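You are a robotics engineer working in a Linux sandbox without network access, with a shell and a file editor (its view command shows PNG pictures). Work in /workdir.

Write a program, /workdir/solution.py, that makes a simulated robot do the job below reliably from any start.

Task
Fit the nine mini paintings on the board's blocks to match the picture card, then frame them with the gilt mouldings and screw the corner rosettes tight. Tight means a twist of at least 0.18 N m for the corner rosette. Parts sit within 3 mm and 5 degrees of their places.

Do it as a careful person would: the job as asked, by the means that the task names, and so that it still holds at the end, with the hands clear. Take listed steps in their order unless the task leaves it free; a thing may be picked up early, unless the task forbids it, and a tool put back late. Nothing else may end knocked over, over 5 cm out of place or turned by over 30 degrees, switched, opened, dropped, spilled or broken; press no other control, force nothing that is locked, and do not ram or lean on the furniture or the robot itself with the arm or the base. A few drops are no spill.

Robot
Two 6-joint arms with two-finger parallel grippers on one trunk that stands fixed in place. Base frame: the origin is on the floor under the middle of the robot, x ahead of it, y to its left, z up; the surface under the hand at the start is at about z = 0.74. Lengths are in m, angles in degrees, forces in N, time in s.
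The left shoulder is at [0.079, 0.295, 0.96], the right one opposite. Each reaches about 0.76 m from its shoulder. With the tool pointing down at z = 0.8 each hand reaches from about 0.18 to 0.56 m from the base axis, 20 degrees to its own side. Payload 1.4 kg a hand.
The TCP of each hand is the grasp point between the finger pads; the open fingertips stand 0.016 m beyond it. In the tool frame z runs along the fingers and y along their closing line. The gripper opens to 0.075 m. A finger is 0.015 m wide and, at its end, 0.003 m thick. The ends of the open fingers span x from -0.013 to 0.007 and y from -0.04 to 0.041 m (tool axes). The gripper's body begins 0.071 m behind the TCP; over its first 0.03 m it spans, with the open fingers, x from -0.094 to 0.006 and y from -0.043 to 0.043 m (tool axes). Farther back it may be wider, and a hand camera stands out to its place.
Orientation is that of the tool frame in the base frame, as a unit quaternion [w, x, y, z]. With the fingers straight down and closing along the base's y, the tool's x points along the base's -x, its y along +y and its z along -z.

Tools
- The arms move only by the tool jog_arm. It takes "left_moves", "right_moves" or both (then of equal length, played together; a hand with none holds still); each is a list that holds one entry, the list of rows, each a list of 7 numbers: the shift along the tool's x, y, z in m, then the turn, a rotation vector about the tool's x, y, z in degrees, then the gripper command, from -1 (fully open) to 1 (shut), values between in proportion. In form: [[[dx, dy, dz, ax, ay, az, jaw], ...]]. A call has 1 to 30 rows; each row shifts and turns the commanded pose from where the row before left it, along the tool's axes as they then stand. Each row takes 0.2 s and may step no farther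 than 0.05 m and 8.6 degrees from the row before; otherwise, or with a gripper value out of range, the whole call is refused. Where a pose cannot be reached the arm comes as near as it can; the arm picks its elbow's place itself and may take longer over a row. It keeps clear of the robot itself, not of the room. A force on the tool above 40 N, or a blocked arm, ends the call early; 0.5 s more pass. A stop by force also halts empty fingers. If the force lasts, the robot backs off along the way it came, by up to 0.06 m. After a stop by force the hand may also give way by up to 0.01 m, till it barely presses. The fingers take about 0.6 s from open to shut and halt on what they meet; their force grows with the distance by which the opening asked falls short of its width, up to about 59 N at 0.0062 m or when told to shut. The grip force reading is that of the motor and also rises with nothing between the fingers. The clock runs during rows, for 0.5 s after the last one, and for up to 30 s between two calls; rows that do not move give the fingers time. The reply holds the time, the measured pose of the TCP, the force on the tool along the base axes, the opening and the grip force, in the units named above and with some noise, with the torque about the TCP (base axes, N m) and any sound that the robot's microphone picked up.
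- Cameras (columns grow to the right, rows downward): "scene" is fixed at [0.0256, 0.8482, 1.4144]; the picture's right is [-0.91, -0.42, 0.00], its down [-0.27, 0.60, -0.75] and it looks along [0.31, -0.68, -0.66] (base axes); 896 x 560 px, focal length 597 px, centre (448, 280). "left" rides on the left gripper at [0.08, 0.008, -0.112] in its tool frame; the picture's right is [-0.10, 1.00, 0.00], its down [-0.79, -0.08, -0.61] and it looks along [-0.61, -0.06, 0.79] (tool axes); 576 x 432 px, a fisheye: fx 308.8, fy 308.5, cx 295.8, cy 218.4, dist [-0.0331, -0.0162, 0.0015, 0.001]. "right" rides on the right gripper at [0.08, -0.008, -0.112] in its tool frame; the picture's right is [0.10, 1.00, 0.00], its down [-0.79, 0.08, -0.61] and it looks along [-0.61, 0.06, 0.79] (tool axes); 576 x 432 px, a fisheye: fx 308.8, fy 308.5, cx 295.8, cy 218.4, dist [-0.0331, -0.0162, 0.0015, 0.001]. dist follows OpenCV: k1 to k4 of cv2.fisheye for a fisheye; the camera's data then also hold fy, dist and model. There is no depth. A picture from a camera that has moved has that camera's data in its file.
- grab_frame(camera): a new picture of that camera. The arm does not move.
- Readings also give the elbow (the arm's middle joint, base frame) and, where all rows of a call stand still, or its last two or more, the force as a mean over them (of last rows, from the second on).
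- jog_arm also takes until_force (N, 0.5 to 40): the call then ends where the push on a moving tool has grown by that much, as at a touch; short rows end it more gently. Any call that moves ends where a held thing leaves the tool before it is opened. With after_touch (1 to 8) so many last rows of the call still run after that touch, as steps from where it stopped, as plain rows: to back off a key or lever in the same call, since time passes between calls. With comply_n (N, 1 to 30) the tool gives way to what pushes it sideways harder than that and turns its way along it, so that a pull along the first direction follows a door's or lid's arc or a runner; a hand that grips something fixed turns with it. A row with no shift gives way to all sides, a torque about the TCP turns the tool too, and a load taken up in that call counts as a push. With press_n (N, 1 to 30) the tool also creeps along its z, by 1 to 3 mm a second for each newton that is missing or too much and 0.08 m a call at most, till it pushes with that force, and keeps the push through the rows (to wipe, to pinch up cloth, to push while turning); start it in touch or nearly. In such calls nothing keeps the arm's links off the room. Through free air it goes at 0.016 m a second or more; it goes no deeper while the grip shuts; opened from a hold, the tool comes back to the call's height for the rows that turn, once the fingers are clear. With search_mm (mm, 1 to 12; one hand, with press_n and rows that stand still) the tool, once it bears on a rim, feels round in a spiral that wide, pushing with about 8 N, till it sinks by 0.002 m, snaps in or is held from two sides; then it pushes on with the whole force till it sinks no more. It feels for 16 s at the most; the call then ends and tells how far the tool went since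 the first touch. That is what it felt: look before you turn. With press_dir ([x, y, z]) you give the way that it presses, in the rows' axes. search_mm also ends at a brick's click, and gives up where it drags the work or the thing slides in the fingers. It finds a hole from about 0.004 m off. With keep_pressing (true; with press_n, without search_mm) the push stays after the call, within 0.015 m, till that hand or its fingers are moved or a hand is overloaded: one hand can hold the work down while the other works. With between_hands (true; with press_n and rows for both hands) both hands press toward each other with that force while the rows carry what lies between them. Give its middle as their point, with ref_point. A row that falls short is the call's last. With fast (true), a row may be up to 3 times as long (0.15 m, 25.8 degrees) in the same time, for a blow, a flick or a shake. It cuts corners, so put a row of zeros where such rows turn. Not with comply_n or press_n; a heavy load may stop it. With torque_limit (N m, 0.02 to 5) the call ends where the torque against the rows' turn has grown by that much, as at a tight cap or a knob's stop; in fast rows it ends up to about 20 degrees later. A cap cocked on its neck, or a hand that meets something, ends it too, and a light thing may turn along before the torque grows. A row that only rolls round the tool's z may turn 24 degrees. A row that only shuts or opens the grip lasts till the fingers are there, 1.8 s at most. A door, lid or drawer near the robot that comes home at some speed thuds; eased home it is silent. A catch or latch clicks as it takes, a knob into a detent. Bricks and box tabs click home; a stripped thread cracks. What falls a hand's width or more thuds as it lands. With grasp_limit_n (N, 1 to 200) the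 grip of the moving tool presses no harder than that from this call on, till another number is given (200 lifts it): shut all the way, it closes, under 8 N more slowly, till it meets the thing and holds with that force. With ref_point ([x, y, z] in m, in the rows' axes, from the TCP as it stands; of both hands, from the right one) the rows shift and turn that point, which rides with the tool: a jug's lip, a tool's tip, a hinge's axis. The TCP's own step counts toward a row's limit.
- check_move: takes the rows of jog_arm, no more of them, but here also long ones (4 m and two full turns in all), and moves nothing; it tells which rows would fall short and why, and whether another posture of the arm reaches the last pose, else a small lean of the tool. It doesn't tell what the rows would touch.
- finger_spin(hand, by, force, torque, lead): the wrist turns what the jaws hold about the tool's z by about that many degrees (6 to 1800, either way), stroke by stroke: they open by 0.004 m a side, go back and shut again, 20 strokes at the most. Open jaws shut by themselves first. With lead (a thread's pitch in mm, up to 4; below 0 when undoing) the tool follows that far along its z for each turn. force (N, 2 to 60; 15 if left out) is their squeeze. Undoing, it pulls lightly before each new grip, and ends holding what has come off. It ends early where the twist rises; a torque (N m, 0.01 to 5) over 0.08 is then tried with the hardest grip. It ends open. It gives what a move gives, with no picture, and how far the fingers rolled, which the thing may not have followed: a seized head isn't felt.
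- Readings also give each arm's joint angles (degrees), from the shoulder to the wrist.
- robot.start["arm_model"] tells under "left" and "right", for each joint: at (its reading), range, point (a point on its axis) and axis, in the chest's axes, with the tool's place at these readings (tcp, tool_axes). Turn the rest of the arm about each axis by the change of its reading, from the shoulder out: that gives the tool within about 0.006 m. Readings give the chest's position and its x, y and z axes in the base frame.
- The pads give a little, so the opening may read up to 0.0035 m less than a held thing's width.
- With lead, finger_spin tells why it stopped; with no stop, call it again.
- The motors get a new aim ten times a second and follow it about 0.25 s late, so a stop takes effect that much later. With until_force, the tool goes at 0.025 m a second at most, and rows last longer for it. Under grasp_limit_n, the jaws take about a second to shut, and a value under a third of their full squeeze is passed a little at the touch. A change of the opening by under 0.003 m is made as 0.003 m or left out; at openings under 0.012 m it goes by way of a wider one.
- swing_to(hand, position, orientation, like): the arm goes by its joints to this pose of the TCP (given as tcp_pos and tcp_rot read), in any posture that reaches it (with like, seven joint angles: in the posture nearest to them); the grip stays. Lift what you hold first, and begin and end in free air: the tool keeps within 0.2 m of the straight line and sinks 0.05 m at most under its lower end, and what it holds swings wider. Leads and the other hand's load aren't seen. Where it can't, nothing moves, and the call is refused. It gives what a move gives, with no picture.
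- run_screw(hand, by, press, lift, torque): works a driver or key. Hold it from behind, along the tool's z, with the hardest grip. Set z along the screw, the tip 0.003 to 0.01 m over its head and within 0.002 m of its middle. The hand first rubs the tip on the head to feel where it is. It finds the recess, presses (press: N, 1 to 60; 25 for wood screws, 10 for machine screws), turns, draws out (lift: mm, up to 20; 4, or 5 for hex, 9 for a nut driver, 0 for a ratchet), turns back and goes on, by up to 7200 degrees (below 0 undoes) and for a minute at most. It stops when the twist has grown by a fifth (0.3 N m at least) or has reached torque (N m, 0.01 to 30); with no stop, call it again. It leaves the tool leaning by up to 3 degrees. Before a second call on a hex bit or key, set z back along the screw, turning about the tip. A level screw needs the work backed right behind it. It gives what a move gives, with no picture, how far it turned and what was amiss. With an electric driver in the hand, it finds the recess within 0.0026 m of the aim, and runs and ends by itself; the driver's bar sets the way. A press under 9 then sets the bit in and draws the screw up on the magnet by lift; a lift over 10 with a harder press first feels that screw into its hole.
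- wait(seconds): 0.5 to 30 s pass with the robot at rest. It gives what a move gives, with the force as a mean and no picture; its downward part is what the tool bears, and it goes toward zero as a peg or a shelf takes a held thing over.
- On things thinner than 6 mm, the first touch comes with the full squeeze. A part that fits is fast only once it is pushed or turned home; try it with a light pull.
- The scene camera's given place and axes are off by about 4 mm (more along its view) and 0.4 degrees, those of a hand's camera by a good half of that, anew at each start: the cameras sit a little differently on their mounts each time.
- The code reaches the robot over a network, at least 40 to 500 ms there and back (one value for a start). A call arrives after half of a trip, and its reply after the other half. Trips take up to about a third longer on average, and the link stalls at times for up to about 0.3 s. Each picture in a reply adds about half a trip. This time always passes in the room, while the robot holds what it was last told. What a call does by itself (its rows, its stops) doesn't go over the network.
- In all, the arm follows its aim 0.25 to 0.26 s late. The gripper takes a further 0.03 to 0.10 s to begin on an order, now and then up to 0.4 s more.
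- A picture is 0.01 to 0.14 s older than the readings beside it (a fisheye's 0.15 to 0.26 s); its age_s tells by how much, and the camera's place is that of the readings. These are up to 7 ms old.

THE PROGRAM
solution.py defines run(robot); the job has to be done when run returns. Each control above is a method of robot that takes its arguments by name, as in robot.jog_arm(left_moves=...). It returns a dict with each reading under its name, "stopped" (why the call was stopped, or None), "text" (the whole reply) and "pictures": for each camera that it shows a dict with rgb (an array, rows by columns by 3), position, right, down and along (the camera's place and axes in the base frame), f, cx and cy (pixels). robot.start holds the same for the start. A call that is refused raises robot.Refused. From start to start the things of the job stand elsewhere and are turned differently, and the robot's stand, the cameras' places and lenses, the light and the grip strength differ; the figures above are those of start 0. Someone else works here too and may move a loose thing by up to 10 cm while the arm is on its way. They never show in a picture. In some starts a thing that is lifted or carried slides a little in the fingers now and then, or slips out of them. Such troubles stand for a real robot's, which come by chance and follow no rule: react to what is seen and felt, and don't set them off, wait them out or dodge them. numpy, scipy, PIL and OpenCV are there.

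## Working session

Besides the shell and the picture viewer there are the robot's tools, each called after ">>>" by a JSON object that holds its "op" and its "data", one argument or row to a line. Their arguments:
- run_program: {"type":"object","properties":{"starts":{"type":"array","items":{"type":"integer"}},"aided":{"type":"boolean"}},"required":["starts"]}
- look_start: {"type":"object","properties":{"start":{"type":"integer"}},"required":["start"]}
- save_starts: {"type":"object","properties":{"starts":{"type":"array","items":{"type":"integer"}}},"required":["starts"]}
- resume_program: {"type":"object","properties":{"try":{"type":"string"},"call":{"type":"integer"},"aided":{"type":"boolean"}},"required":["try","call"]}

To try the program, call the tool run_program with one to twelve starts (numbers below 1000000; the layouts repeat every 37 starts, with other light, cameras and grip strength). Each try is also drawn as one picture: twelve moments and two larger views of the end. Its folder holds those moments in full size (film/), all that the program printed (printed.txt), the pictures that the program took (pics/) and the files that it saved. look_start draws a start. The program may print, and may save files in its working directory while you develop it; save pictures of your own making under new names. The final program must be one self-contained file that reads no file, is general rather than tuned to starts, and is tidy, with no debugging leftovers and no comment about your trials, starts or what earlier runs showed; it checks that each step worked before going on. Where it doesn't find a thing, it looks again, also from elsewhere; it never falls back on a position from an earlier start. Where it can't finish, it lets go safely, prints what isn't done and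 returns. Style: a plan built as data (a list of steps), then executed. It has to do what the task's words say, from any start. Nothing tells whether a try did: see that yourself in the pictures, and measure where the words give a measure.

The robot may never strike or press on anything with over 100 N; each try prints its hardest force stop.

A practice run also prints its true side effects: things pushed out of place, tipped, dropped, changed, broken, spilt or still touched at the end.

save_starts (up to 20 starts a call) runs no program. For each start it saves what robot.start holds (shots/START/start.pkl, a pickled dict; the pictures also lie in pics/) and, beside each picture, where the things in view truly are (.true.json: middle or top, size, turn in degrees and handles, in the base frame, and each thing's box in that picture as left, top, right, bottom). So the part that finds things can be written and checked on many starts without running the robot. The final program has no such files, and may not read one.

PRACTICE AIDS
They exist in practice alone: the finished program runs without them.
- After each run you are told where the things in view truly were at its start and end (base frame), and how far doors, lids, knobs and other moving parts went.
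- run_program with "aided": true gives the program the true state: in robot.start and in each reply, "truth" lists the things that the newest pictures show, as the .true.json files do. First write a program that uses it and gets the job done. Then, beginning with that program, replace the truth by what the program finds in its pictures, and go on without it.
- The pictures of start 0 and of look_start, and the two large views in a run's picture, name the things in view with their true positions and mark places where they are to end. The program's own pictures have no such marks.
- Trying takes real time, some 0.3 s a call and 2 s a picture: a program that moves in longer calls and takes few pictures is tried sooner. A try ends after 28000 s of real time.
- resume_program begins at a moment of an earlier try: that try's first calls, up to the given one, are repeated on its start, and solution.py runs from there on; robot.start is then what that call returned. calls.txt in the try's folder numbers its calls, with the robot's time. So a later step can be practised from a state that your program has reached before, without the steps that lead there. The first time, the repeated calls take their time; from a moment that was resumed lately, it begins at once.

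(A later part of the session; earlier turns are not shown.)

```bash
cd /workdir && cat src/e_calibration.py src/f_scene.py
```

```text
# ---------------------------------------------------------------------------------- calibration

def find_fingertips(views):
    """Where the open hand lies in its camera's frame, from the brightest pixels of several pictures."""
    view = View(views[0].arm, dict(views[0].lens, rgb=np.max([view.lens["rgb"] for view in views], 0)))
    found = fit(view, FINGERTIPS, view.hand @ FINGERTIP_PLANE, (2.5 * MM, 1.2 * MM, 0.1 * DEG, 0.1 * DEG), 1 + 0 * view.clear)
    return place_of(inv(view.camera) @ found.pose @ inv(FINGERTIP_PLANE)) if found.support > 0.55 else None


def sight_bare_board(view, guess):
    """The fit of the empty board near a guess, or None."""
    found = fit(view, BOARD, guess, (5 * MM, 12 * MM, 3 * DEG, 3 * DEG))
    found = fit(view, BOARD, found.pose, (2 * MM, 8 * MM, 3 * DEG, 2 * DEG))
    return found if found.count > 150 and found.support > 0.7 else None


def search_bare_board(views):
    """The board's rough place on which most views agree, and those views with their fits."""
    pattern, sightings = Pattern(BOARD, 3 * MM, 4), []
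    for view in views:
        match = search(view, [pattern], shift(0.45, 0, TABLE + MAT_TOP), (0.27, 0.3), np.arange(-45, 45, 5) * DEG)[0]
        found = sight_bare_board(view, match[2] @ shift(z=-MAT_TOP))
        if found:
            sightings.append((view, found))
    if not sightings:
        raise Setback("the board is not in sight")
    places = np.array([place_of(found.pose) for _, found in sightings])
    agree = norm(places[:, None] - places, axis=2) < 0.05
    best = (agree @ [found.count for _, found in sightings] + 1e-3 * np.array([found.count for _, found in sightings])).argmax()
    board = upright(*places[best, :2], TABLE, wrap(yaw_of(sightings[best][1].pose), QUARTER))
    for _, found in sightings:
        found.pose = found.pose @ turn(Z, QUARTER * np.round((yaw_of(board) - yaw_of(found.pose)) / QUARTER))
    return board, [sighting for sighting, agrees in zip(sightings, agree[best]) if agrees]


def calibrate(arm, sightings, board, leeway=0.1):
    """Fits an arm's calibration to sightings of the board, which may lie elsewhere by some leeway.
    Returns the board's pose and how many of the sightings it bears out."""
    joints = np.array([view.joints for view, _ in sightings])
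    seen = np.array([inv(view.camera) @ found.pose for view, found in sightings])
    scatter = np.diag([0.7 * MM] * 3 + [0.15 * DEG] * 3) ** 2
    weights = inv(np.linalg.cholesky([found.covariance + scatter for _, found in sightings]))

    def pose_of(values):
        return board @ upright(values[0], values[1], 0, values[2])

    def misses(values):
        arm.calibration = values[3:] * CALIBRATION_SPREAD
        return step_of(inv(arm.hand_at(joints) @ arm.mount() @ seen) @ pose_of(values))

    def errors(values):
        return np.concatenate([(weights @ misses(values)[..., None]).ravel(), values[:3] / leeway, values[3:],
                               [] if arm.fingertips is None else apply(arm.mount(), arm.fingertips) / (0.1 * MM)])

    start = np.r_[0, 0, 0, arm.calibration / CALIBRATION_SPREAD]
    values = least_squares(errors, start, loss="soft_l1", f_scale=2, x_scale="jac", ftol=1e-4, max_nfev=40).x
    return pose_of(values), int((norm(misses(values)[:, :3], axis=1) < 5 * MM).sum())


def recalibrate(arm, views, board, leeway=0.1):
    """Sights the board in all views where the present calibration expects it, and calibrates anew."""
    sightings = [(view, sight_bare_board(view, board)) for view in views]
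    sightings = [(view, found) for view, found in sightings if found]
    return calibrate(arm, sightings, board, leeway) if sightings else (board, 0)
# ---------------------------------------------------------------------------------------- scene

GRAIN = 2 * MM
GRID_X, GRID_Y = np.meshgrid(np.arange(550) * GRAIN, np.arange(-450, 451) * GRAIN)


@dataclass(eq=False)
class Part:
    """A part, its pose while it lies at a known spot, and where it was last known to be.
    Once it is fitted, its place is the pose in the board's frame where it belongs."""
    kind: Kind
    front: list
    pose: np.ndarray = None
    last_known: np.ndarray = None
    place: np.ndarray = None
    face_down: bool = False
    checked: bool = False
    tight: bool = False

    @property
    def shape(self):
        return BACKS[self.kind] if self.face_down else self.front

    @property
    def hull(self):
        return apply(self.pose, self.shape[0].hull)

    @property
    def looks(self):
        return self.shape if self.place is None else {MOULDING: LAID_MOULDING, ROSETTE: SET_ROSETTE}.get(self.kind, self.shape)

    def pattern(self):
        return Pattern(self.shape, 2 * MM if self.kind is ROSETTE else 2.5 * MM, 3)

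    def lose(self, near=None):
        self.last_known, self.pose, self.place = self.pose if near is None else near, None, None
        self.checked = self.tight = False


def cells_of(points):
    """The columns and rows of the scene's maps at which points lie."""
    cells = np.round(points[..., :2] / GRAIN).astype(np.int32) + np.int32([0, len(GRID_X) // 2])
    return np.clip(cells, 0, np.int32(GRID_X.shape[::-1]) - 1)


def at(chart, points):
    cells = cells_of(points)
    return chart[cells[..., 1], cells[..., 0]]


def blank():
    return np.zeros(GRID_X.shape, np.float32)


def paint(chart, points, value):
    return cv2.fillConvexPoly(chart, cv2.convexHull(cells_of(points)), float(value))


def widened(chart, by):
    size = 2 * round(by / GRAIN) + 1
    return cv2.dilate(chart, cv2.getStructuringElement(cv2.MORPH_ELLIPSE, (size, size)))


def search_card(view):
    """The rough pose of the framed picture on the card."""
    pattern = Pattern(CARD, 4 * MM, 3)
    planes = [upright(x, 0, TABLE, yaw * DEG - QUARTER) @ CARD_STAND for x in np.arange(0.5, 0.9, 0.025) for yaw in (-9, 0, 9)]
    return max((search(view, [pattern], plane, (0.45, 0.02), [0])[0] for plane in planes), key=lambda match: match[0])[2]


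def sight_card(view, guess):
    """The pose of the framed picture on the card near a guess, or None."""
    found = fit(view, CARD, guess, (6 * MM, 12 * MM, 4 * DEG, 2 * DEG))
    found = fit(view, CARD, found.pose, (3 * MM, 8 * MM, 2 * DEG, 1 * DEG))
    return found.pose if found.count > 200 and found.support > 0.8 else None


def read_artworks(views, card):
    """The card's nine artworks, each from the nearest view that shows it whole."""
    sightings, arts = [(view, sight_card(view, card)) for view in views], []
    for row, column in CELLS:
        tiles = [(view, pose @ shift(-column * TILE_PITCH, row * TILE_PITCH)) for view, pose in sightings if pose is not None]
        tiles.sort(key=lambda tile: norm(place_of(tile[0].camera) - place_of(tile[1])))
        faces = [view.flatten(tile, TILE_HALF, TILE_HALF / 20) for view, tile in tiles]
        arts += [rgb for rgb, usable in faces if usable.mean() > 0.98][:1]
    return arts


def shows_face(view, part, pose):
    """Whether a part shows the side that it is taken to: a rosette its red gem or its dark hole, a painting its plain back."""
    def colours(outline, height):
        return sample(view.rgb, view.pixels(apply(pose, np.c_[outline, [height] * len(outline)]))[None])[0] + 8
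    if part.kind is not ROSETTE:
        return not part.face_down or (np.log(colours(np.vstack([disc(0.02, 24), disc(8 * MM, 8)]), 0.012)) @ OPPONENT)[:, 1:].std(0).max() < 0.04
    middle, rim = (np.median(colours(disc(radius, 12), height), 0) for radius, height in ((2 * MM, 0.012), (0.011, 0.0105)))
    red, green, _ = middle / rim
    return red < min(0.7, 1.25 * green) if part.face_down else red > 1.4 * green


class Scene:
    """What is known of the table: where the card, the board and the parts are."""

    def __init__(self):
        self.board = self.board_home = self.working_pose = None
        self.paintings, self.parts = [], []
        self.off_table = blank()
        self.card_relief = np.float32(np.clip((GRID_X - 0.54) * np.tan(60 * DEG), 0, 0.29))  # until the card is found

    def loose(self, kind=None):
        return [part for part in self.parts if part.place is None and kind in (None, part.kind)]

    def strays(self):
        """The loose parts that lie on the board."""
        return [part for part in self.loose() if part.pose is not None and self.over_board(part.pose)]

    def fitted(self, kind=None):
        return [part for part in self.parts if part.place is not None and kind in (None, part.kind)]

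    def is_complete(self):
        return not self.loose() and all(part.tight for part in self.fitted(ROSETTE))

    def rosettes_on(self, moulding):
        return [part for part in self.fitted(ROSETTE) if miss(part.place, moulding.place)[0] < 0.15]

    def clamped_ends(self, moulding):
        tight = [place_of(part.place) for part in self.fitted(ROSETTE) if part.tight]
        return np.array([any(norm(end - place) < 0.05 for place in tight) for end in apply(moulding.place, MOULDING_ENDS)])

    def place_near(self, part):
        """The free place that a loose part has all but reached, or None."""
        places = {MOULDING: MOULDING_PLACES, ROSETTE: ROSETTE_PLACES}.get(part.kind) or [PAINTING_PLACES[self.paintings.index(part)]]
        for place in places:
            aside, above, angle = miss(part.pose, self.board @ place)
            if not self.part_at(place) and aside < 8 * MM and above < 5 * MM and (part.kind is ROSETTE or angle < 6 * DEG):
                return place
        return None

    def doubt_all(self):
        for part in self.parts:
            part.checked = False

    def part_at(self, place):
        return next((part for part in self.parts if part.place is place), None)

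    def set_card(self, card):
        foot = levelled(card @ shift(0, -0.154))
        across, behind, _ = np.moveaxis(apply(inv(foot), np.dstack([GRID_X, GRID_Y, 0 * GRID_X])), -1, 0)
        self.card_relief = np.float32(np.clip((behind + 0.008) * np.tan(60 * DEG), 0, 0.29) * (abs(across - 0.06) < 0.23))

    def set_board(self, board):
        """Takes in a new pose of the board; what lies on it has gone along."""
        for part in self.parts:
            if part.pose is not None and self.over_board(part.pose):
                part.pose = board @ inv(self.board) @ part.pose
        self.board = board

    def over_board(self, pose):
        return bool(BOARD[0].covers(place_of(inv(self.board) @ pose)[:2], 5 * MM))

    def set_table(self, views):
        """Finds the table's top: the patch around the board that has the colour next to the board."""
        blueness, count = blank(), blank()
        for view in views:
            pixels = view.pixels(np.dstack([GRID_X, GRID_Y, TABLE + 0 * GRID_X]))
            eye = place_of(view.camera)
            weight = sample(view.clear, pixels) * (np.hypot(GRID_X - eye[0], GRID_Y - eye[1]) < 0.6)
            blueness += weight * (np.log(sample(view.rgb, pixels) + 8) @ np.float32([-1, 0, 1]))
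            count += weight
        blueness /= count + 1e-6
        board = paint(blank(), apply(self.board, BOARD[0].hull), 1)
        usual = np.median(blueness[(widened(board, 0.06) > widened(board, 0.02)) & (count > 0)])
        blue = cv2.morphologyEx(np.uint8((blueness > usual - 0.18) & (count > 0)), cv2.MORPH_OPEN, np.ones((9, 9)))
        _, patches = cv2.connectedComponents(blue | np.uint8(widened(board, 0.03)))
        top = np.argwhere((patches == at(patches, place_of(self.board))) & (blue > 0))[:, ::-1]
        self.off_table = cv2.fillConvexPoly(blank() + 1, cv2.convexHull(top.astype(np.int32)), 0)

    def relief(self, without=None):
        """A map of how high things stand over the table."""
        bodies = [] if self.board is None else [apply(self.board, prism.hull) for prism in BOARD + STUDS]
        bodies += [part.hull for part in self.parts if part is not without and part.pose is not None]
        heights = blank()
        for points in sorted(bodies, key=lambda points: points[:, 2].max()):
            paint(heights, points, points[:, 2].max() - TABLE)
        return np.maximum(heights, self.card_relief)

    def unhidden(self, view, without=None, beside_board=False):
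        """The usable pixels of a view, less those that the other loose parts, the hand's load and perhaps the board cover."""
        hulls = [part.hull for part in self.loose() if part is not without and part.pose is not None]
        if view.arm.held not in (None, without):
            hulls.append(apply(view.hand @ view.arm.load, view.arm.held.shape[0].hull))
        if beside_board:
            hulls += [apply(self.board, BOARD[0].hull), *(part.hull for part in self.fitted(MOULDING))]
        return view.without(hulls)

    def shape_of(self, parts):
        """Some fitted parts as one shape, in the board's frame."""
        return [prism.moved(levelled(inv(self.board) @ part.pose)) for part in parts for prism in part.looks]

    def sight_board(self, view, spread=3 * MM, guess=None):
        """Measures the board anew in a view; loose mouldings guide the fit only roughly. Returns whether that worked."""
        guess = self.board if guess is None else guess
        guess, clear = upright(*place_of(guess)[:2], TABLE, yaw_of(guess)), self.unhidden(view)
        shape, height, lean = BOARD + self.shape_of(self.fitted()), 2 * MM, 0.4 * DEG
        firm = shape
        if self.fitted(MOULDING):
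            firm, height, lean = self.shape_of(self.fitted(PAINTING)), 0.4 * MM, 0.12 * DEG
        found = fit(view, shape, guess, (spread, height, lean, spread * 5), clear)
        found = fit(view, firm, found.pose, (1.2 * MM, height, lean, 0.4 * DEG), clear)
        good = found.count >= 60 and found.support > 0.6
        if good:
            self.set_board(found.pose)
        return good

    def search_board(self, view):
        """Searches a view for the board around its last place. Returns whether it was found."""
        pattern = Pattern(BOARD + self.shape_of(self.fitted()), 3 * MM, 4)
        score, _, pose = search(view, [pattern], self.board @ shift(z=BLOCK_TOP), (0.14, 0.14), np.arange(-40, 41, 4) * DEG)[0]
        return score > 0.25 and self.sight_board(view, 5 * MM, pose @ shift(z=-BLOCK_TOP))

    def sight(self, view, part, guess, spread=5 * MM, height=1.5 * MM, lean=0.3 * DEG):
        """Measures a part near a guess. Returns its fit if the picture bears it out, else None."""
        clear = self.unhidden(view, part, not self.over_board(guess))
        twist = 1e-4 if part.kind is ROSETTE else spread / norm(part.shape[0].outline[0])
        rough = fit(view, part.shape, guess, (spread, height, lean, twist), clear).pose
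        found = max((fit(view, part.shape, rough @ shift(along), (1.5 * MM, height, lean, min(twist, 1 * DEG)), clear)
                     for along in ((0, -6 * MM, 6 * MM) if part.kind is MOULDING else (0,))), key=lambda found: found.count)
        good = found.count >= 30 and found.support >= 0.65 and found.pose[2, 3] > TABLE - 0.011
        return found if good and shows_face(view, part, found.pose) else None

    def sits(self, view, part):
        """Whether a view shows a fitted painting on its block, or a rosette far enough down its stud."""
        place = self.board @ part.place
        if part.kind is PAINTING:
            found = self.sight(view, part, place, 2 * MM, 2 * MM, 1.5 * DEG)
            good = found and self.recognise(view, found) is part and np.less(miss(found.pose, place), (2.2 * MM, 2.5 * MM, 3 * DEG)).all()
        else:
            spread = np.diag([1 * MM, 1 * MM, 4 * MM, 1e-3, 1e-3, 1e-3])
            found = fit_within(view, GEM, place @ shift(z=-5 * MM), spread, view.clear)
            aside, above, _ = miss(found.pose, place)
            good = found.support > 0.65 and shows_face(view, part, found.pose) and aside < 2.5 * MM and above < (SEATED + 3 * MM if part.tight else 0)
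        if good:
            part.pose = found.pose
        return bool(good)

    def gaps(self, view, part):
        """How far outward of its place each end of a laid moulding lies, or None. It goes by
        the paintings and by the edge that the moulding turns away from the camera."""
        clear = view.without([rosette.hull for rosette in self.fitted(ROSETTE)])
        board = fit(view, self.shape_of(self.fitted(PAINTING)), self.board, (1.5 * MM, 1.5 * MM, 0.3 * DEG, 0.5 * DEG), clear).pose
        place = board @ part.place
        edge = INNER_EDGE if place_of(inv(place) @ view.camera)[Y] > 0 else OUTER_EDGE
        found = fit(view, edge, place, (3 * MM, 1e-5, 1e-5, 1.2 * DEG), clear)
        if found.count < 35 or found.support < 0.7:
            return None
        part.pose = self.board @ inv(board) @ found.pose
        return apply(inv(place) @ found.pose, MOULDING_ENDS)[:, Y]

    def recognise(self, view, found):
        """Which painting a fit shows, or None. It turns the fit upright."""
        scores = likeness(view, found.pose, [painting.front[0].colour for painting in self.paintings])
        index, quarters = np.unravel_index(scores.argmax(), scores.shape)
        found.pose = found.pose @ turn(Z, quarters * QUARTER)
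        return self.paintings[index] if scores.max() > 0.6 else None

    def identify(self, view, part, guess, height, lean):
        """Like sight, but it also makes sure which painting it is, and which way round a part lies."""
        turns = {PAINTING: range(0, 90, 15), MOULDING: (0, 180), ROSETTE: (0,)}[part.kind]
        fits = [self.sight(view, part, guess @ turn(Z, angle * DEG), 4 * MM, height, lean) for angle in turns]
        fits = [found for found in fits if found and (part.kind is not MOULDING or self.shows_mitre(view, part, found.pose))]
        found = max(fits, key=lambda found: found.count, default=None)
        if found and part.kind is PAINTING and self.recognise(view, found) is not (None if part.face_down else part):
            return None
        return found

    def shows_mitre(self, view, part, pose):
        found = fit(view, MITRES, pose, (1 * MM, 1e-4, 1e-4, 1e-4), self.unhidden(view, part, not self.over_board(pose)))
        return found.count >= 12 and found.support > 0.68

    def search_parts(self, views, parts, anyhow=False):
        """Searches views for parts that lie flat on the table, or anyhow on top of something."""
        level, height, lean = (TABLE + 0.015, 8 * MM, 8 * DEG) if anyhow else (TABLE, 1.5 * MM, 0.3 * DEG)
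        for kind, least in product((PAINTING, MOULDING, ROSETTE), (0.55, 0.3)):
            for view in views:
                wanted = [part for part in parts if part.kind is kind and part.pose is None]
                models = wanted if kind is PAINTING else wanted[:1]
                middle = place_of(view.camera) - 0.5 * (view.camera[2, 3] - TABLE) * view.hand[:3, 2] / view.hand[2, 2]
                matches = search(view, [model.pattern() for model in models], shift(*middle[:2], level + 0.01), (0.26, 0.26),
                                 np.multiply(kind.yaws, DEG), 1 if kind is PAINTING else 6, self.unhidden(view)) if models else []
                for score, index, pose in matches:
                    part = wanted[index] if kind is PAINTING else next((part for part in wanted if part.pose is None), None)
                    if part and score > least and not self.taken(pose, kind) and (anyhow or not self.over_board(pose)):
                        found = self.identify(view, part, pose @ shift(z=-0.01), height, lean)
                        if found and not self.taken(found.pose, kind):
                            part.pose = found.pose
                            self.refine(views, part, height, lean)

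    def review(self, view):
        """Measures the board and the loose parts that should be in plain sight, and searches for those that are gone."""
        if view.shows(place_of(self.board)[None]).all() and view.steepness(self.board) > 0.5:
            self.sight_board(view, 6 * MM)
        for part in self.loose():
            if part.pose is not None and view.shows(part.hull).all() and view.steepness(part.pose) > 0.5:
                found = self.sight(view, part, part.pose, 4 * MM, 2 * MM, 1 * DEG)
                if found:
                    part.pose = found.pose
                else:
                    part.lose()
        for face_down, anyhow in product((False, True), repeat=2):
            lost = [part for part in self.loose() if part.pose is None and (part.kind in BACKS or not face_down)]
            for part in lost:
                part.face_down = face_down
            self.search_parts([view], lost, anyhow)

    def refine(self, views, part, height, lean):
        """Measures a part again in the view that shows it best."""
        def worth(view):
            return view.shows(part.hull).mean() ** 3 * view.steepness(part.pose) / norm(place_of(view.camera) - place_of(part.pose))
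        found = self.identify(max(views, key=worth), part, part.pose, height, lean)
        if found:
            part.pose = found.pose

    def taken(self, pose, kind):
        """Whether the card, another loose part or a fitted part of this kind is at this spot."""
        return at(self.card_relief, place_of(pose)) > 0.02 or any(
            part.shape[0].covers(place_of(inv(part.pose) @ pose)[:2], 4 * MM)
            for part in self.parts if part.pose is not None and (part.place is None or part.kind is kind))
```

```bash
cd /workdir && cat src/g_room.py src/i_plan.py
```

```text
# --------------------------------------------------------------------------- grasps and ways

HOVER, CLOSE, WIDE, FINGER_END = 0.045, 4 * MM, 12 * MM, 0.025
HEADINGS = turn(Z, np.arange(0, 360, 15) * DEG)
RUN_UP, PUSHES = 0.018, np.arange(0.02, 0.15, 0.02)
FIRST_TURN, STROKE = 90 * DEG, 180 * DEG


@dataclass
class Hop:
    """One carry of a part: by which arm and grasp, from where to where, and whether that is its goal."""
    effort: float
    part: Part
    arm: Arm
    grasp: np.ndarray
    source: np.ndarray
    target: np.ndarray
    final: bool


def raised(pose, height):
    return shift(z=max(0, height - pose[2, 3])) @ pose


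def turns_of(kind, pose):
    """The poses that count as the same: a rosette may be turned anyhow."""
    return pose @ HEADINGS[:None if kind is ROSETTE else 1]


class Room:
    """The free space over the table, as if one part were not there."""

    def __init__(self, scene, arms, without=None):
        self.scene, self.arms = scene, arms
        relief = scene.relief(without)
        self.charts = {margin: widened(relief, margin) for margin in (0, CLOSE, WIDE)}

    def meets(self, points, margin):
        """Whether each set of points comes within a margin of something on the table."""
        heights = at(self.charts[margin], points)
        return ((heights > 0) & (TABLE + heights + margin > points[..., 2])).any(-1)

    def hand_efforts(self, arm, hands, cloud, spare=2 * MM):
        """How awkward hand poses are: infinitely, where they are blocked or lack that much reach to spare."""
        efforts = np.full(hands.shape[:-2], np.inf)
        usable = arm.reaches(hands, spare) & arm.reaches(shift(z=HOVER) @ hands, spare - 4 * MM)
        hands = hands[usable]
        points = apply(hands, cloud)
        strain = np.interp(arm.solve(hands)[1], (0, 0.012, 0.02, 0.03), (3, 1.6, 0.5, 0)) + 0.4 * ~arm.reaches(hands, 15 * MM)
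        blocked = self.meets(points[:, cloud[:, 2] > FINGER_END], 0) | arm.meets_body(hands, cloud)
        efforts[usable] = np.where(blocked, np.inf, 4 * self.meets(points, 0) + 1.5 * self.meets(points, CLOSE) + strain)
        return efforts

    def efforts(self, kind, poses, fingers=True, spare=2 * MM):
        """The effort of each grasp, by each arm, on a part at each pose; the fingers' ends may be left out."""
        cloud = hand_cloud(kind.width + 4 * MM)
        cloud = cloud if fingers else cloud[cloud[:, 2] > FINGER_END]
        efforts = np.stack([self.hand_efforts(arm, poses[:, None] @ kind.grasps, cloud, spare) for arm in self.arms], 1)
        return efforts + ((kind.grips[-1] - 10) / 50) ** 2

    def fitting(self, kind, board, place, stroke=STROKE):
        """The poses in which a part fits a place on the board, and the efforts of putting it there.
        A rosette needs room for a stroke, which best begins with the camera facing the board."""
        _, offset, _, tilt = kind.grips
        poses = turns_of(kind, board @ place)
        efforts = self.efforts(kind, poses, False, 8 * MM) + ((tilt - 10) / 25) ** 2
        if kind is ROSETTE:
            efforts = np.mean([np.roll(efforts, step, 0) for step in range(round(stroke / DEG / 15) + 1)], 0)
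            efforts += 2.5 * np.maximum(HEADINGS[:, :2, X] @ unit(place_of(place)[:2]), 0)[:, None, None] ** 2
        suitable = (offset == kind.offsets[0]) & (abs(tilt) <= kind.most_tilt)
        return poses, np.where(suitable, efforts, np.inf)

    def spots(self, part, near, random, keep_clear=0):
        """Free spots on the table where a part can be laid down, and the efforts of doing so."""
        x, y, yaw = random.uniform((0.2, -0.6, 0), (0.65, 0.6, 2 * np.pi), (4000, 3)).T
        poses = upright(x, y, TABLE, yaw)
        taken = self.charts[WIDE] + widened(self.scene.off_table + keep_clear, WIDE) + (GRID_X < 0.19)
        poses = poses[~at(taken, apply(poses, part.shape[0].hull)).any(-1)][:500]
        return poses, self.efforts(part.kind, poses) + norm(place_of(poses) - place_of(near), axis=1)[:, None, None]

    def pushes(self, part):
        """Contacts on a part's rim (x along the push), and the efforts of pushing it there
        with the shut fingers by each length in PUSHES and taking it in the pose that it swings into."""
        points, outward, _ = (some[::len(some) // 16] for some in part.shape[0].rim)
        contacts = levelled(part.pose) @ upright(*points.T, 0, np.arctan2(-outward[:, Y], -outward[:, X]))
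        slants = np.tile((-20 * DEG, 0, 20 * DEG), len(contacts))
        contacts = contacts.repeat(3, 0) @ turn(Z, slants)
        trailing, efforts = inv(contacts) @ levelled(part.pose), []
        troubles = self.efforts(FINGER, contacts[1::3] @ shift(-RUN_UP)).min((1, 2)).repeat(3)
        for length in PUSHES:
            swing = PUSHES[0] * trailing[:, Y, 3] / ((points ** 2).sum(1).mean() / 2 + (trailing[:, :2, 3] ** 2).sum(1))
            trailing, slants = turn(Z, swing) @ trailing, slants - swing
            poses = contacts @ shift(length) @ trailing
            troubles = (troubles + 0.1 + slants ** 2 + 4 * at(self.charts[0], apply(poses, part.shape[0].hull)).mean(1)
                        + 100 * at(self.scene.off_table, apply(poses, part.shape[0].hull * 0.6)).any(1))
            remote = norm(abs(place_of(poses)[:, :2]) - (0.38, 0.3), axis=1)
            efforts.append(troubles + np.minimum(self.efforts(part.kind, poses).min((1, 2)), 3 + 30 * remote))
        return contacts, np.array(efforts)

    def next_hop(self, part, goals, spots, noise):
        """The first carry on the easiest way to a goal, which may lead over spots and both arms."""
        sources = turns_of(part.kind, levelled(part.pose))
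        taking = self.efforts(part.kind, sources)
        taking += noise(taking.shape)
        targets, laying = (np.concatenate(pair) for pair in zip(goals, spots))
        final = np.arange(len(targets)) < len(goals[0])
        onward = laying + np.where(final, 0, np.inf)[:, None, None]
        for _ in range(3):
            to_go = np.where(final, 0, 1.5 + (laying + onward.min(0)).min((1, 2)))
            onward = laying + to_go[:, None, None]
        totals = taking.min(0) + onward.min(0)
        arm, grasp = np.unravel_index(totals.argmin(), totals.shape)
        target = onward[:, arm, grasp].argmin()
        return Hop(totals.min(), part, self.arms[arm], part.kind.grasps[grasp], sources[taking[:, arm, grasp].argmin()],
                   targets[target], final[target])

    def way(self, arm, goal):
        """Joint angles along a free way to a hand pose."""
        cloud = hand_cloud(max(arm.gap, arm.opening))
        if arm.held:
            cloud = np.vstack([cloud, apply(arm.load, arm.held.shape[0].hull)])
        ways = [[goal]]
        for height in min(arm.hand[2, 3], goal[2, 3]) + np.array([0.03, 0.07, 0.12, 0.2, 0.28]):
            ways += [[raised(arm.hand, height), *hub, raised(goal, height), goal]
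                     for hub in ([], [stance(0.38, 0.25 * arm.side, height, 0, 10)])]
        troubles = []
        for waypoints in ways:
            joints = arm.route(waypoints, stride=0.02)
            hands = arm.hand_at(joints)
            points = apply(hands, cloud)
            cramped = ((joints < JOINT_LOW) | (joints > JOINT_HIGH)).any(1) | (joints[:, 2] < 28 * DEG)
            troubles.append((self.meets(points, WIDE) + 3 * cramped + 10 * (self.meets(points, 0) | arm.meets_body(hands, cloud))).sum())
            if not troubles[-1]:
                break
        path = np.vstack([arm.joints, arm.route(ways[np.argmin(troubles)])])
        return np.vstack([path[1:-1], path[-2] + np.outer((0.5, 0.8, 0.94, 1), path[-1] - path[-2])])

    def viewpoints(self, arm, target):
        """The free hand poses from which a place can be seen."""
        heading, tilt, height = np.array(list(product(range(-180, 180, 15), (-10, 5, 20, 35), (0.09, 0.14, 0.22)))).T
        hands = stance(*place_of(target)[:2], TABLE, heading, tilt) @ shift(0.02, 0, height)
        cloud = hand_cloud(FULLY_OPEN)
        return hands[arm.reaches(hands, 0.01) & ~self.meets(apply(hands, cloud), WIDE) & ~arm.meets_body(hands, cloud)]

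    def view_efforts(self, view, hands, part):
        """How poorly a fitted part and the paintings would show with a view's hand in these poses."""
        x, y, z = place_of(inv(part.pose) @ hands @ view.arm.mount()).T
        off = (x, abs(y) - 0.11, z - 0.22, 0.05 * (y < 0)) if part.kind is MOULDING else (np.hypot(x, y) - 0.1, z - 0.2)
        paintings = place_of(self.scene.board @ PAINTING_PLACES)
        overhead = (part.kind is MOULDING) & (abs(y) < 0.3 * z)
        return (10 * norm(off, axis=0) + 100 * overhead - 4 * view.shows(part.hull, hands).mean(1)
                - 1.5 * view.shows(paintings, hands).mean(1) + 0.15 * norm(view.arm.solve(hands)[0] - view.arm.joints, axis=1))

    def outlooks(self, arm, target, count):
        """Hand poses that show a place from postures as different as can be."""
        hands = self.viewpoints(arm, target)
        if not len(hands):
            return hands
        postures = arm.solve(hands)[0] * (1, 1, 0.6, 1, 2, 0.5)
        chosen = [postures[:, 5].argmax()]
        while len(chosen) < count:
            chosen.append(norm(postures[:, None] - postures[chosen], axis=2).min(1).argmax())
        return hands[sorted(chosen, key=lambda index: postures[index, 5])]

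    def framing_effort(self, board):
        """The effort of fitting the frame with the board at this pose."""
        return sum(self.fitting(kind, board, place)[1].min()
                   for kind, places in ((ROSETTE, ROSETTE_PLACES), (MOULDING, MOULDING_PLACES)) for place in places)

    def working_pose(self):
        """The pose of the board at and around which the hands can best work on it, with its feet on the table."""
        boards = upright(np.arange(0.35, 0.44, 6 * MM)[:, None], np.array([-0.02, 0, 0.02]), TABLE, 0)
        efforts = np.array([[min(self.framing_effort(board), 30) for board in row] for row in boards])
        efforts += 30 * at(self.scene.off_table, apply(boards, BOARD[0].hull * 0.88)).any(-1)
        efforts = efforts[:-2] + efforts[1:-1] + efforts[2:]
        return boards[1:-1][np.unravel_index(efforts.argmin(), efforts.shape)]
# ----------------------------------------------------------------------------------------- plan

MOST_FAILURES = 8


@dataclass(eq=False)
class Step:
    """A step of the plan. Steps of one stage may be taken in any order; a step that comes undone is taken again.
    The job ends when a vital step has failed too often."""
    stage: int
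    name: str
    action: object
    is_done: object
    vital: bool = True
    failures: int = 0


def make_plan(job):
    scene = job.scene

    def each(stage, name, places, action, is_done, vital=True):
        return [Step(stage, f"{name} {number}", partial(action, place), partial(is_done, place), vital)
                for number, place in enumerate(places, 1)]

    def check(place):
        job.check(scene.part_at(place))

    def has(quality):
        return lambda place: getattr(scene.part_at(place), quality, False)

    return [Step(0, "read the card and find the parts", job.survey, lambda: scene.parts),
            Step(1, "find lost parts", job.find_lost, lambda: all(part.pose is not None for part in scene.parts)),
            Step(2, "clear the board", job.clear_board, lambda: not scene.strays()),
            Step(3, "turn parts face up", job.turn_face_up, lambda: not any(part.face_down for part in scene.parts)),
            Step(4, "bring the board within reach", job.pull_board, job.board_suits),
            *each(5, "fit painting", PAINTING_PLACES, job.fit_painting, scene.part_at),
            *each(6, "lay moulding", MOULDING_PLACES, job.lay_moulding, scene.part_at),
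            *each(7, "start rosette", ROSETTE_PLACES, job.start_rosette, scene.part_at),
            *each(8, "check moulding", MOULDING_PLACES, check, has("checked"), vital=False),
            *each(9, "tighten rosette", ROSETTE_PLACES, job.tighten, has("tight")),
            Step(10, "slide the board back", job.return_board, job.board_is_back, vital=False),
            *each(11, "check painting", PAINTING_PLACES, check, has("checked"), vital=False),
            *each(11, "check rosette", ROSETTE_PLACES, check, has("checked"), vital=False)]


def next_step(plan):
    """Of the earliest stage's steps that are still to do, the one that has failed least; or None."""
    for _, steps in groupby(plan, key=lambda step: step.stage):
        waiting = [step for step in steps if (step.vital or step.failures < MOST_FAILURES / 2) and not step.is_done()]
        if waiting:
            return min(waiting, key=lambda step: step.failures)
    return None


def attempt(job, name, action):
    """Returns whether an action went through."""
    try:
        action()
        return True
    except (Setback, job.robot.Refused) as setback:
        print(f"{name}: {setback}")
        return False


def execute(job, plan):
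    while (step := next_step(plan)) and step.failures < MOST_FAILURES:
        job.doubt = 0.5 * step.failures
        if not attempt(job, step.name, step.action) and not any(attempt(job, "recover", job.recover) for _ in range(5)):
            break
        step.failures += not step.is_done()


def run(robot):
    job = Job(robot)
    plan = make_plan(job)
    execute(job, plan)
    for arm in job.arms:
        attempt(job, "clear the hands", partial(job.park, arm))
    undone = [step.name for step in plan if not (job.scene.parts and step.is_done())]
    print("Not done: " + "; ".join(undone) if undone else "Done.")
```

```bash
cd /workdir && sed -n 1,330p src/h_job.py
```

```text
# ------------------------------------------------------------------------------------------ job

# Hand poses of the left arm (x, y, z, heading, tilt); the right arm mirrors them.
SURVEY = [(0.42, 0.50, 0.98, 90, 0), (0.44, 0.32, 0.98, 90, 0), (0.42, 0.40, 0.98, 0, 25), (0.30, 0.40, 0.98, 0, 0),
          (0.44, 0.28, 0.98, -90, 0), (0.40, 0.10, 0.98, 0, 20), (0.36, 0.10, 1.0, 0, 45), (0.48, 0.12, 0.98, 0, 45)]
PARKED = (0.2, 0.47, 0.98, 45, 0)
MOST_TOUCHES, MOST_STROKES = 18, 18
SEEN_OFF = shift(0.9 * MM)  # a held rosette looks this much farther from the camera than its hole is
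LOWEST_GRIP = 0.0315  # of the fingertips on a rosette, in the board's frame: any lower, they sweep the mouldings out
LIGHT_PULL = 3  # N
TWIST_RISE, TIGHT = 0.15, 0.38  # N m; TIGHT leaves room for the error of the reading


def mirrored(arm, x, y, z, heading, tilt):
    return stance(x, y * arm.side, z, heading * arm.side, tilt)


class Job:
    """The robot's skills for this job."""

    def __init__(self, robot):
        self.robot, self.scene = robot, Scene()
        self.arms = [Arm(robot, "left"), Arm(robot, "right")]
        self.first_views = [View(arm, robot.start["pictures"][arm.name]) for arm in self.arms]
        self.random, self.doubt = np.random.default_rng(0), 0.0

    def room(self, without=None):
        return Room(self.scene, self.arms, without)

    def choose(self, efforts, otherwise):
        """The index of the least effort; the more often a step has failed, the more chance has a say."""
        if not np.isfinite(efforts).any():
            raise Setback(otherwise)
        return np.unravel_index((efforts + self.doubt * self.random.random(np.shape(efforts))).argmin(), np.shape(efforts))

    # ---- moving and looking

    def park(self, arm):
        if norm(place_of(arm.hand) - place_of(mirrored(arm, *PARKED))) > 0.04:
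            arm.follow(self.room().way(arm, mirrored(arm, *PARKED)))

    def travel(self, arm, goal):
        self.park(self.arms[arm is self.arms[0]])
        arm.follow(self.room().way(arm, goal), rest=2)

    def look(self, arm):
        if arm.joints[2] < STEADY_ELBOW + 20 * DEG:
            arm.pause(1)
        picture = self.robot.grab_frame(camera=arm.name)["pictures"][arm.name]
        arm.read_camera(picture)
        return View(arm, picture)

    def look_from(self, arm, hand):
        self.travel(arm, hand)
        return self.look(arm)

    def look_at(self, part):
        """Looks at a fitted part from where it shows well, and measures the board."""
        room, choices, efforts = self.room(), [], []
        for view in self.first_views:
            hands = room.viewpoints(view.arm, part.pose)
            if len(hands):
                choices += [(view.arm, hand) for hand in hands]
                efforts += list(room.view_efforts(view, hands, part))
        arm, hand = choices[self.choose(efforts, "there is nowhere to look from")[0]]
        arm.opening = FULLY_OPEN
        view = self.look_from(arm, hand)
        self.see_board(view)
        return view

    def nearest_arm(self, pose):
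        return self.arms[int(pose[1, 3] < 0)]

    def get_to_know(self, arm):
        """Looks over an arm's side of the table and calibrates the arm. Returns its views and the board's pose."""
        arm.opening = FULLY_OPEN
        views = [self.look_from(arm, mirrored(arm, *pose)) for pose in SURVEY]
        arm.fingertips = find_fingertips(views)
        board, sightings = search_bare_board(views)
        board, _ = calibrate(arm, sightings, board)
        board_views = [self.look_from(arm, hand) for hand in self.room().outlooks(arm, board, 7)]
        for _ in range(2):
            board, agreeing = recalibrate(arm, views + board_views, board)
        if agreeing < 7:
            raise Setback(f"the views of the {arm.name} hand do not agree")
        return views, board

    def survey(self):
        """Calibrates the arms, reads the card and finds the parts."""
        scene = self.scene
        views, boards = zip(*(self.get_to_know(arm) for arm in self.arms))
        scene.board = boards[1]
        if miss(*boards)[0] < 0.025:
            scene.board = boards[0] @ motion(step_of(inv(boards[0]) @ boards[1]) / 2)
            for arm, board in zip(self.arms, boards):
                arm.frame = scene.board @ inv(board) @ arm.frame
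        scene.board_home = scene.board
        self.read_card([view for some in views for view in some[-2:]][::-1])
        views = views[0] + views[1]
        scene.set_table(views)
        scene.working_pose = self.room().working_pose()
        scene.parts = scene.paintings + [Part(kind, shape) for kind, shape in [(MOULDING, MOULDING_SHAPE), (ROSETTE, ROSETTE_SHAPE)] * 4]
        scene.search_parts(views, scene.parts)

    def read_card(self, views):
        card = next((card for card in (sight_card(view, search_card(view)) for view in views) if card is not None), None)
        if card is None:
            raise Setback("the card is not in sight")
        self.scene.set_card(card)
        arm = self.nearest_arm(card)
        for aside in (0, 0.07, -0.07):
            if len(read_artworks(views, card)) < len(CELLS):
                views.append(self.look_from(arm, stance(min(card[0, 3] - 0.2, 0.5), card[1, 3] + aside, 1.03, 0, 45)))
        arts = read_artworks(views, card)
        if len(arts) < len(CELLS):
            raise Setback("the card's picture is not seen whole")
        self.scene.paintings = [Part(PAINTING, painting_shape(art)) for art in arts]

    def find(self, part):
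        """Looks for a part around where it was last, and then all over the table."""
        tour = [(arm, mirrored(arm, *pose)) for arm in self.arms[::1 if part.kind is PAINTING else -1] for pose in SURVEY]
        for near in (self.scene.board, part.last_known):
            if near is not None:
                arm = self.nearest_arm(near)
                tour = [(arm, hand) for hand in self.room().outlooks(arm, near, 3)] + tour
        for arm, hand in tour:
            arm.opening = FULLY_OPEN
            self.scene.review(self.look_from(arm, hand))
            if part.pose is not None:
                return
        raise Setback(f"a {part.kind.name} is not to be found")

    def see_board(self, view, within=np.inf):
        """Measures the board in a view; it has to lie within some distance of where it was."""
        before = self.scene.board
        if not (self.scene.sight_board(view) or self.scene.search_board(view)):
            raise Setback("the board is not where it was")
        if miss(self.scene.board, before)[0] > within:
            raise Setback("the board has been moved")

    # ---- carrying

    def lower(self, arm, hand, within):
        """Lowers the hand gently to a pose. Returns whether it came near enough in height."""
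        for extra in (0, 3 * MM):
            arm.go(shift(z=-extra) @ hand, stride=5 * MM, rest=2, free=False)
            if miss(arm.hand, hand)[1] < within:
                return True
        return False

    def descend(self, arm, hand, locate):
        """Goes down to a hand pose; on the way, locate(view) tells that pose anew."""
        hand = locate(self.look_from(arm, shift(z=HOVER) @ hand))
        arm.go(shift(z=0.02) @ hand, stride=0.015)
        arm.settle(shift(z=0.02) @ hand, 1.5 * MM)
        hand = locate(self.look(arm))
        arm.settle(shift(z=0.02) @ hand, 1.5 * MM)
        if not self.lower(arm, hand, 4 * MM):
            raise Setback("the fingers met something")
        arm.settle(hand, 1.2 * MM)

    def grasp(self, arm, hand, width, locate):
        arm.opening = width + 0.014
        self.descend(arm, hand, locate)
        arm.grip(0)
        if abs(arm.gap - width + 1 * MM) > 2.5 * MM:
            raise Setback("the fingers did not close on the part")

    def see_part(self, view, part):
        """Measures a loose part anew, and searches the view for it if it has been moved."""
        guess = part.pose
        flat = guess[2, 3] < TABLE + 6 * MM and lean_of(guess) < 3 * DEG
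        found = self.scene.sight(view, part, levelled(guess) if flat else guess, 7 * MM, 3 * MM, (1 if flat else 3) * DEG)
        if found:
            part.pose = levelled(found.pose) if flat else found.pose
        else:
            part.lose()
            self.scene.review(view)
        if part.pose is not None and part.kind is ROSETTE:
            part.pose = part.pose @ turn(Z, yaw_of(guess) - yaw_of(part.pose))
        if part.pose is None or miss(part.pose, guess)[0] > 0.02 or miss(part.pose, guess)[2] > 12 * DEG:
            raise Setback(f"the {part.kind.name} is not where it was")

    def take(self, hop):
        arm, part, width = hop.arm, hop.part, hop.part.kind.width

        def locate(view):
            self.see_part(view, part)
            hand, room = part.pose @ hop.grasp, self.room(part)
            if not arm.reaches(hand, -3 * MM):
                raise Setback(f"the {part.kind.name} lies out of this grasp's reach")
            arm.opening = width + next((play for play in (0.014, 0.009)
                                        if not room.meets(apply(hand, hand_cloud(width + play + 2 * MM)), 0)), 0.006)
            return hand

        part.pose = part.pose @ turn(Z, yaw_of(hop.source) - yaw_of(part.pose))
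        self.grasp(arm, hop.source @ hop.grasp, width, locate)
        arm.held, arm.load = part, inv(arm.hand) @ part.pose
        part.lose()
        arm.go(shift(z=HOVER) @ arm.hand, stride=0.015, rest=2)
        self.see_load(self.look(arm))

    def see_load(self, view):
        """Measures how the part sits in the hand. Returns whether the picture shows that."""
        arm, part = view.arm, view.arm.held
        if arm.gap < part.kind.width - 5 * MM:
            raise Setback(f"the {part.kind.name} has slipped from the fingers")
        if part.kind is ROSETTE and self.scene.over_board(view.hand):
            found = fit_held(view, GEM, arm.load, 1.5 * MM, 1e-5, 1e-4)
        else:
            found = fit_held(view, part.shape, arm.load, 1.5 * MM, 1 * MM, (1 if part.kind is MOULDING else 3) * DEG)
            if found.support < 0.85:
                moved = fit_held(view, part.shape, arm.load, 6 * MM, 3.5 * MM, 12 * DEG)
                moved = fit_held(view, part.shape, inv(view.hand) @ moved.pose, 1.5 * MM, 1 * MM, 3 * DEG)
                found = moved if moved.support > max(0.85, found.support + 0.1) else found
        seen = found.support > (0.8 if part.kind is MOULDING else 0.65)
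        if seen:
            arm.load = inv(view.hand) @ found.pose
        return seen

    def let_go(self, arm, aside=np.eye(4)):
        """Opens the fingers a little and lifts the hand off the part, with some shift aside."""
        part = arm.held
        part.pose, arm.held = arm.hand @ arm.load, None
        arm.go(arm.hand, free=False)
        arm.grip(part.kind.width + 7 * MM)
        arm.go(aside @ shift(z=0.015) @ arm.hand, stride=5 * MM, rest=0, free=False)
        arm.go(shift(z=HOVER - 0.01) @ arm.hand, stride=0.015, rest=2)

    def lay_down(self, arm, spot):
        self.see_load(self.look_from(arm, shift(z=HOVER) @ spot @ inv(arm.load)))
        hand = spot @ inv(arm.load)
        arm.go(shift(z=0.015) @ hand, stride=0.015)
        if not self.lower(arm, shift(z=-2 * MM) @ hand, 7 * MM):
            raise Setback("the spot on the table is not free")
        self.let_go(arm)

    def push(self, part, contact, length):
        """Pushes a part along the table with the shut fingers, from a contact on its rim."""
        before, run = part.pose, shift(np.array([-RUN_UP, length]))
        index, grasp = self.choose(self.room(part).efforts(FINGER, contact @ run).sum(0), f"the {part.kind.name} lies out of reach")
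        arm, grasp, contact = self.arms[index], FINGER.grasps[grasp], inv(levelled(before)) @ contact

        def locate(view):
            self.see_part(view, part)
            return shift(z=0.015) @ levelled(part.pose) @ contact @ run[0] @ grasp

        arm.opening = 0
        self.descend(arm, shift(z=0.015) @ levelled(before) @ contact @ run[0] @ grasp, locate)
        start, end = levelled(part.pose) @ contact @ run @ grasp
        part.lose(end)
        arm.go(start, end, stride=5 * MM, rest=2, free=False)
        self.look_around(arm)

    def look_around(self, arm):
        """Lifts the empty hand and looks where things have got to."""
        arm.go(shift(z=0.03) @ arm.hand, stride=0.01, free=False)
        arm.opening = FULLY_OPEN
        self.scene.review(self.look_from(arm, shift(z=0.06) @ arm.hand))

    def turn_over(self, part):
        """Stands a part on its edge, while it pivots in a light grip, and tips it over with the shut fingers."""
        def spots_in(room):
            spots, efforts = room.spots(part, near, self.random, widened(room.charts[0], 0.03))
            efforts = efforts.reshape(*efforts.shape[:2], -1, len(TILTS))
            efforts = efforts + efforts[..., -1:] + np.where(np.equal(TILTS, TILTS[0]), 0, np.inf)
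            return spots, efforts.reshape(*efforts.shape[:2], -1)

        def hands(*path):
            return [spot @ stance(x, 0, z, 0, tilt) for x, z, tilt in path]

        near, width, steep = part.pose, part.kind.width, TILTS[-1]
        hop = self.fetch([part], spots_in)
        arm, spot = hop.arm, levelled(hop.target @ hop.grasp)
        self.travel(arm, *hands((0.7 * width, width + 0.01, steep)))
        try:
            arm.grip(0, grasp_limit_n=8)
            arm.go(*hands((0.7 * width, width / 2 - 5 * MM, steep), (-8 * MM, width / 2 - 5 * MM, steep)), stride=3 * MM, rest=2, free=False)
            arm.go(arm.hand, free=False)
        finally:
            arm.held = None
            part.lose(spot)
            arm.grip(FULLY_OPEN, grasp_limit_n=200)
        arm.go(*hands((0.02, width + 0.02, steep), (0.045, width + 0.01, 10)), stride=0.01)
        arm.grip(0)
        arm.go(*hands((0.045, 0.4 * width + 0.011, 10), (-0.03, 0.4 * width + 0.011, 10)), stride=8 * MM, free=False)
        self.look_around(arm)

    def fetch(self, parts, goals_in):
        """Takes the part that is easiest to bring to a goal. If need be, it pushes the part into the clear first,
        or changes grasp or hand on the table. Returns the last hop, with the part in hand."""
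        for _ in range(7):
            hops = []
            for part in parts:
                if part.pose is None:
                    self.find(part)
                room = self.room(part)
                hops.append(room.next_hop(part, goals_in(room), room.spots(part, part.pose, self.random),
                                          lambda shape: self.doubt * self.random.random(shape)))
            hop = min(hops, key=lambda hop: hop.effort)
            part, room = hop.part, self.room(hop.part)
            taking = room.efforts(part.kind, turns_of(part.kind, levelled(part.pose))).min()
            if taking + self.doubt > 3 and not self.scene.over_board(part.pose):
                contacts, efforts = room.pushes(part)
                if efforts.min() + 1.5 < taking + self.doubt:
                    length, contact = self.choose(efforts, "")
                    self.push(part, contacts[contact], PUSHES[length])
                    continue
            if np.isinf(hop.effort):
                raise Setback(f"no grasp leads the {part.kind.name} to its place")
            self.take(hop)
            if hop.final:
                return hop
            self.lay_down(hop.arm, hop.target)
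        raise Setback("the part does not get nearer to its place")

    def withdraw(self, arm):
        """Lifts a hand into free air, or, where the robot's body is in the way, up and away from that."""
        try:
            arm.go(raised(arm.hand, TABLE + 0.07), stride=0.015, free=False)
        except Setback:
            arm.go(shift(0.05, 0, 0.04) @ arm.hand, stride=0.1, free=False)
        arm.reset_aim()

    def recover(self):
        """Brings the hands into free air and empties them."""
        for arm in self.arms:
            arm.pause(0.5)
            if arm.held and arm.gap < arm.held.kind.width - 5 * MM:
                arm.held.lose(arm.hand @ arm.load)
```

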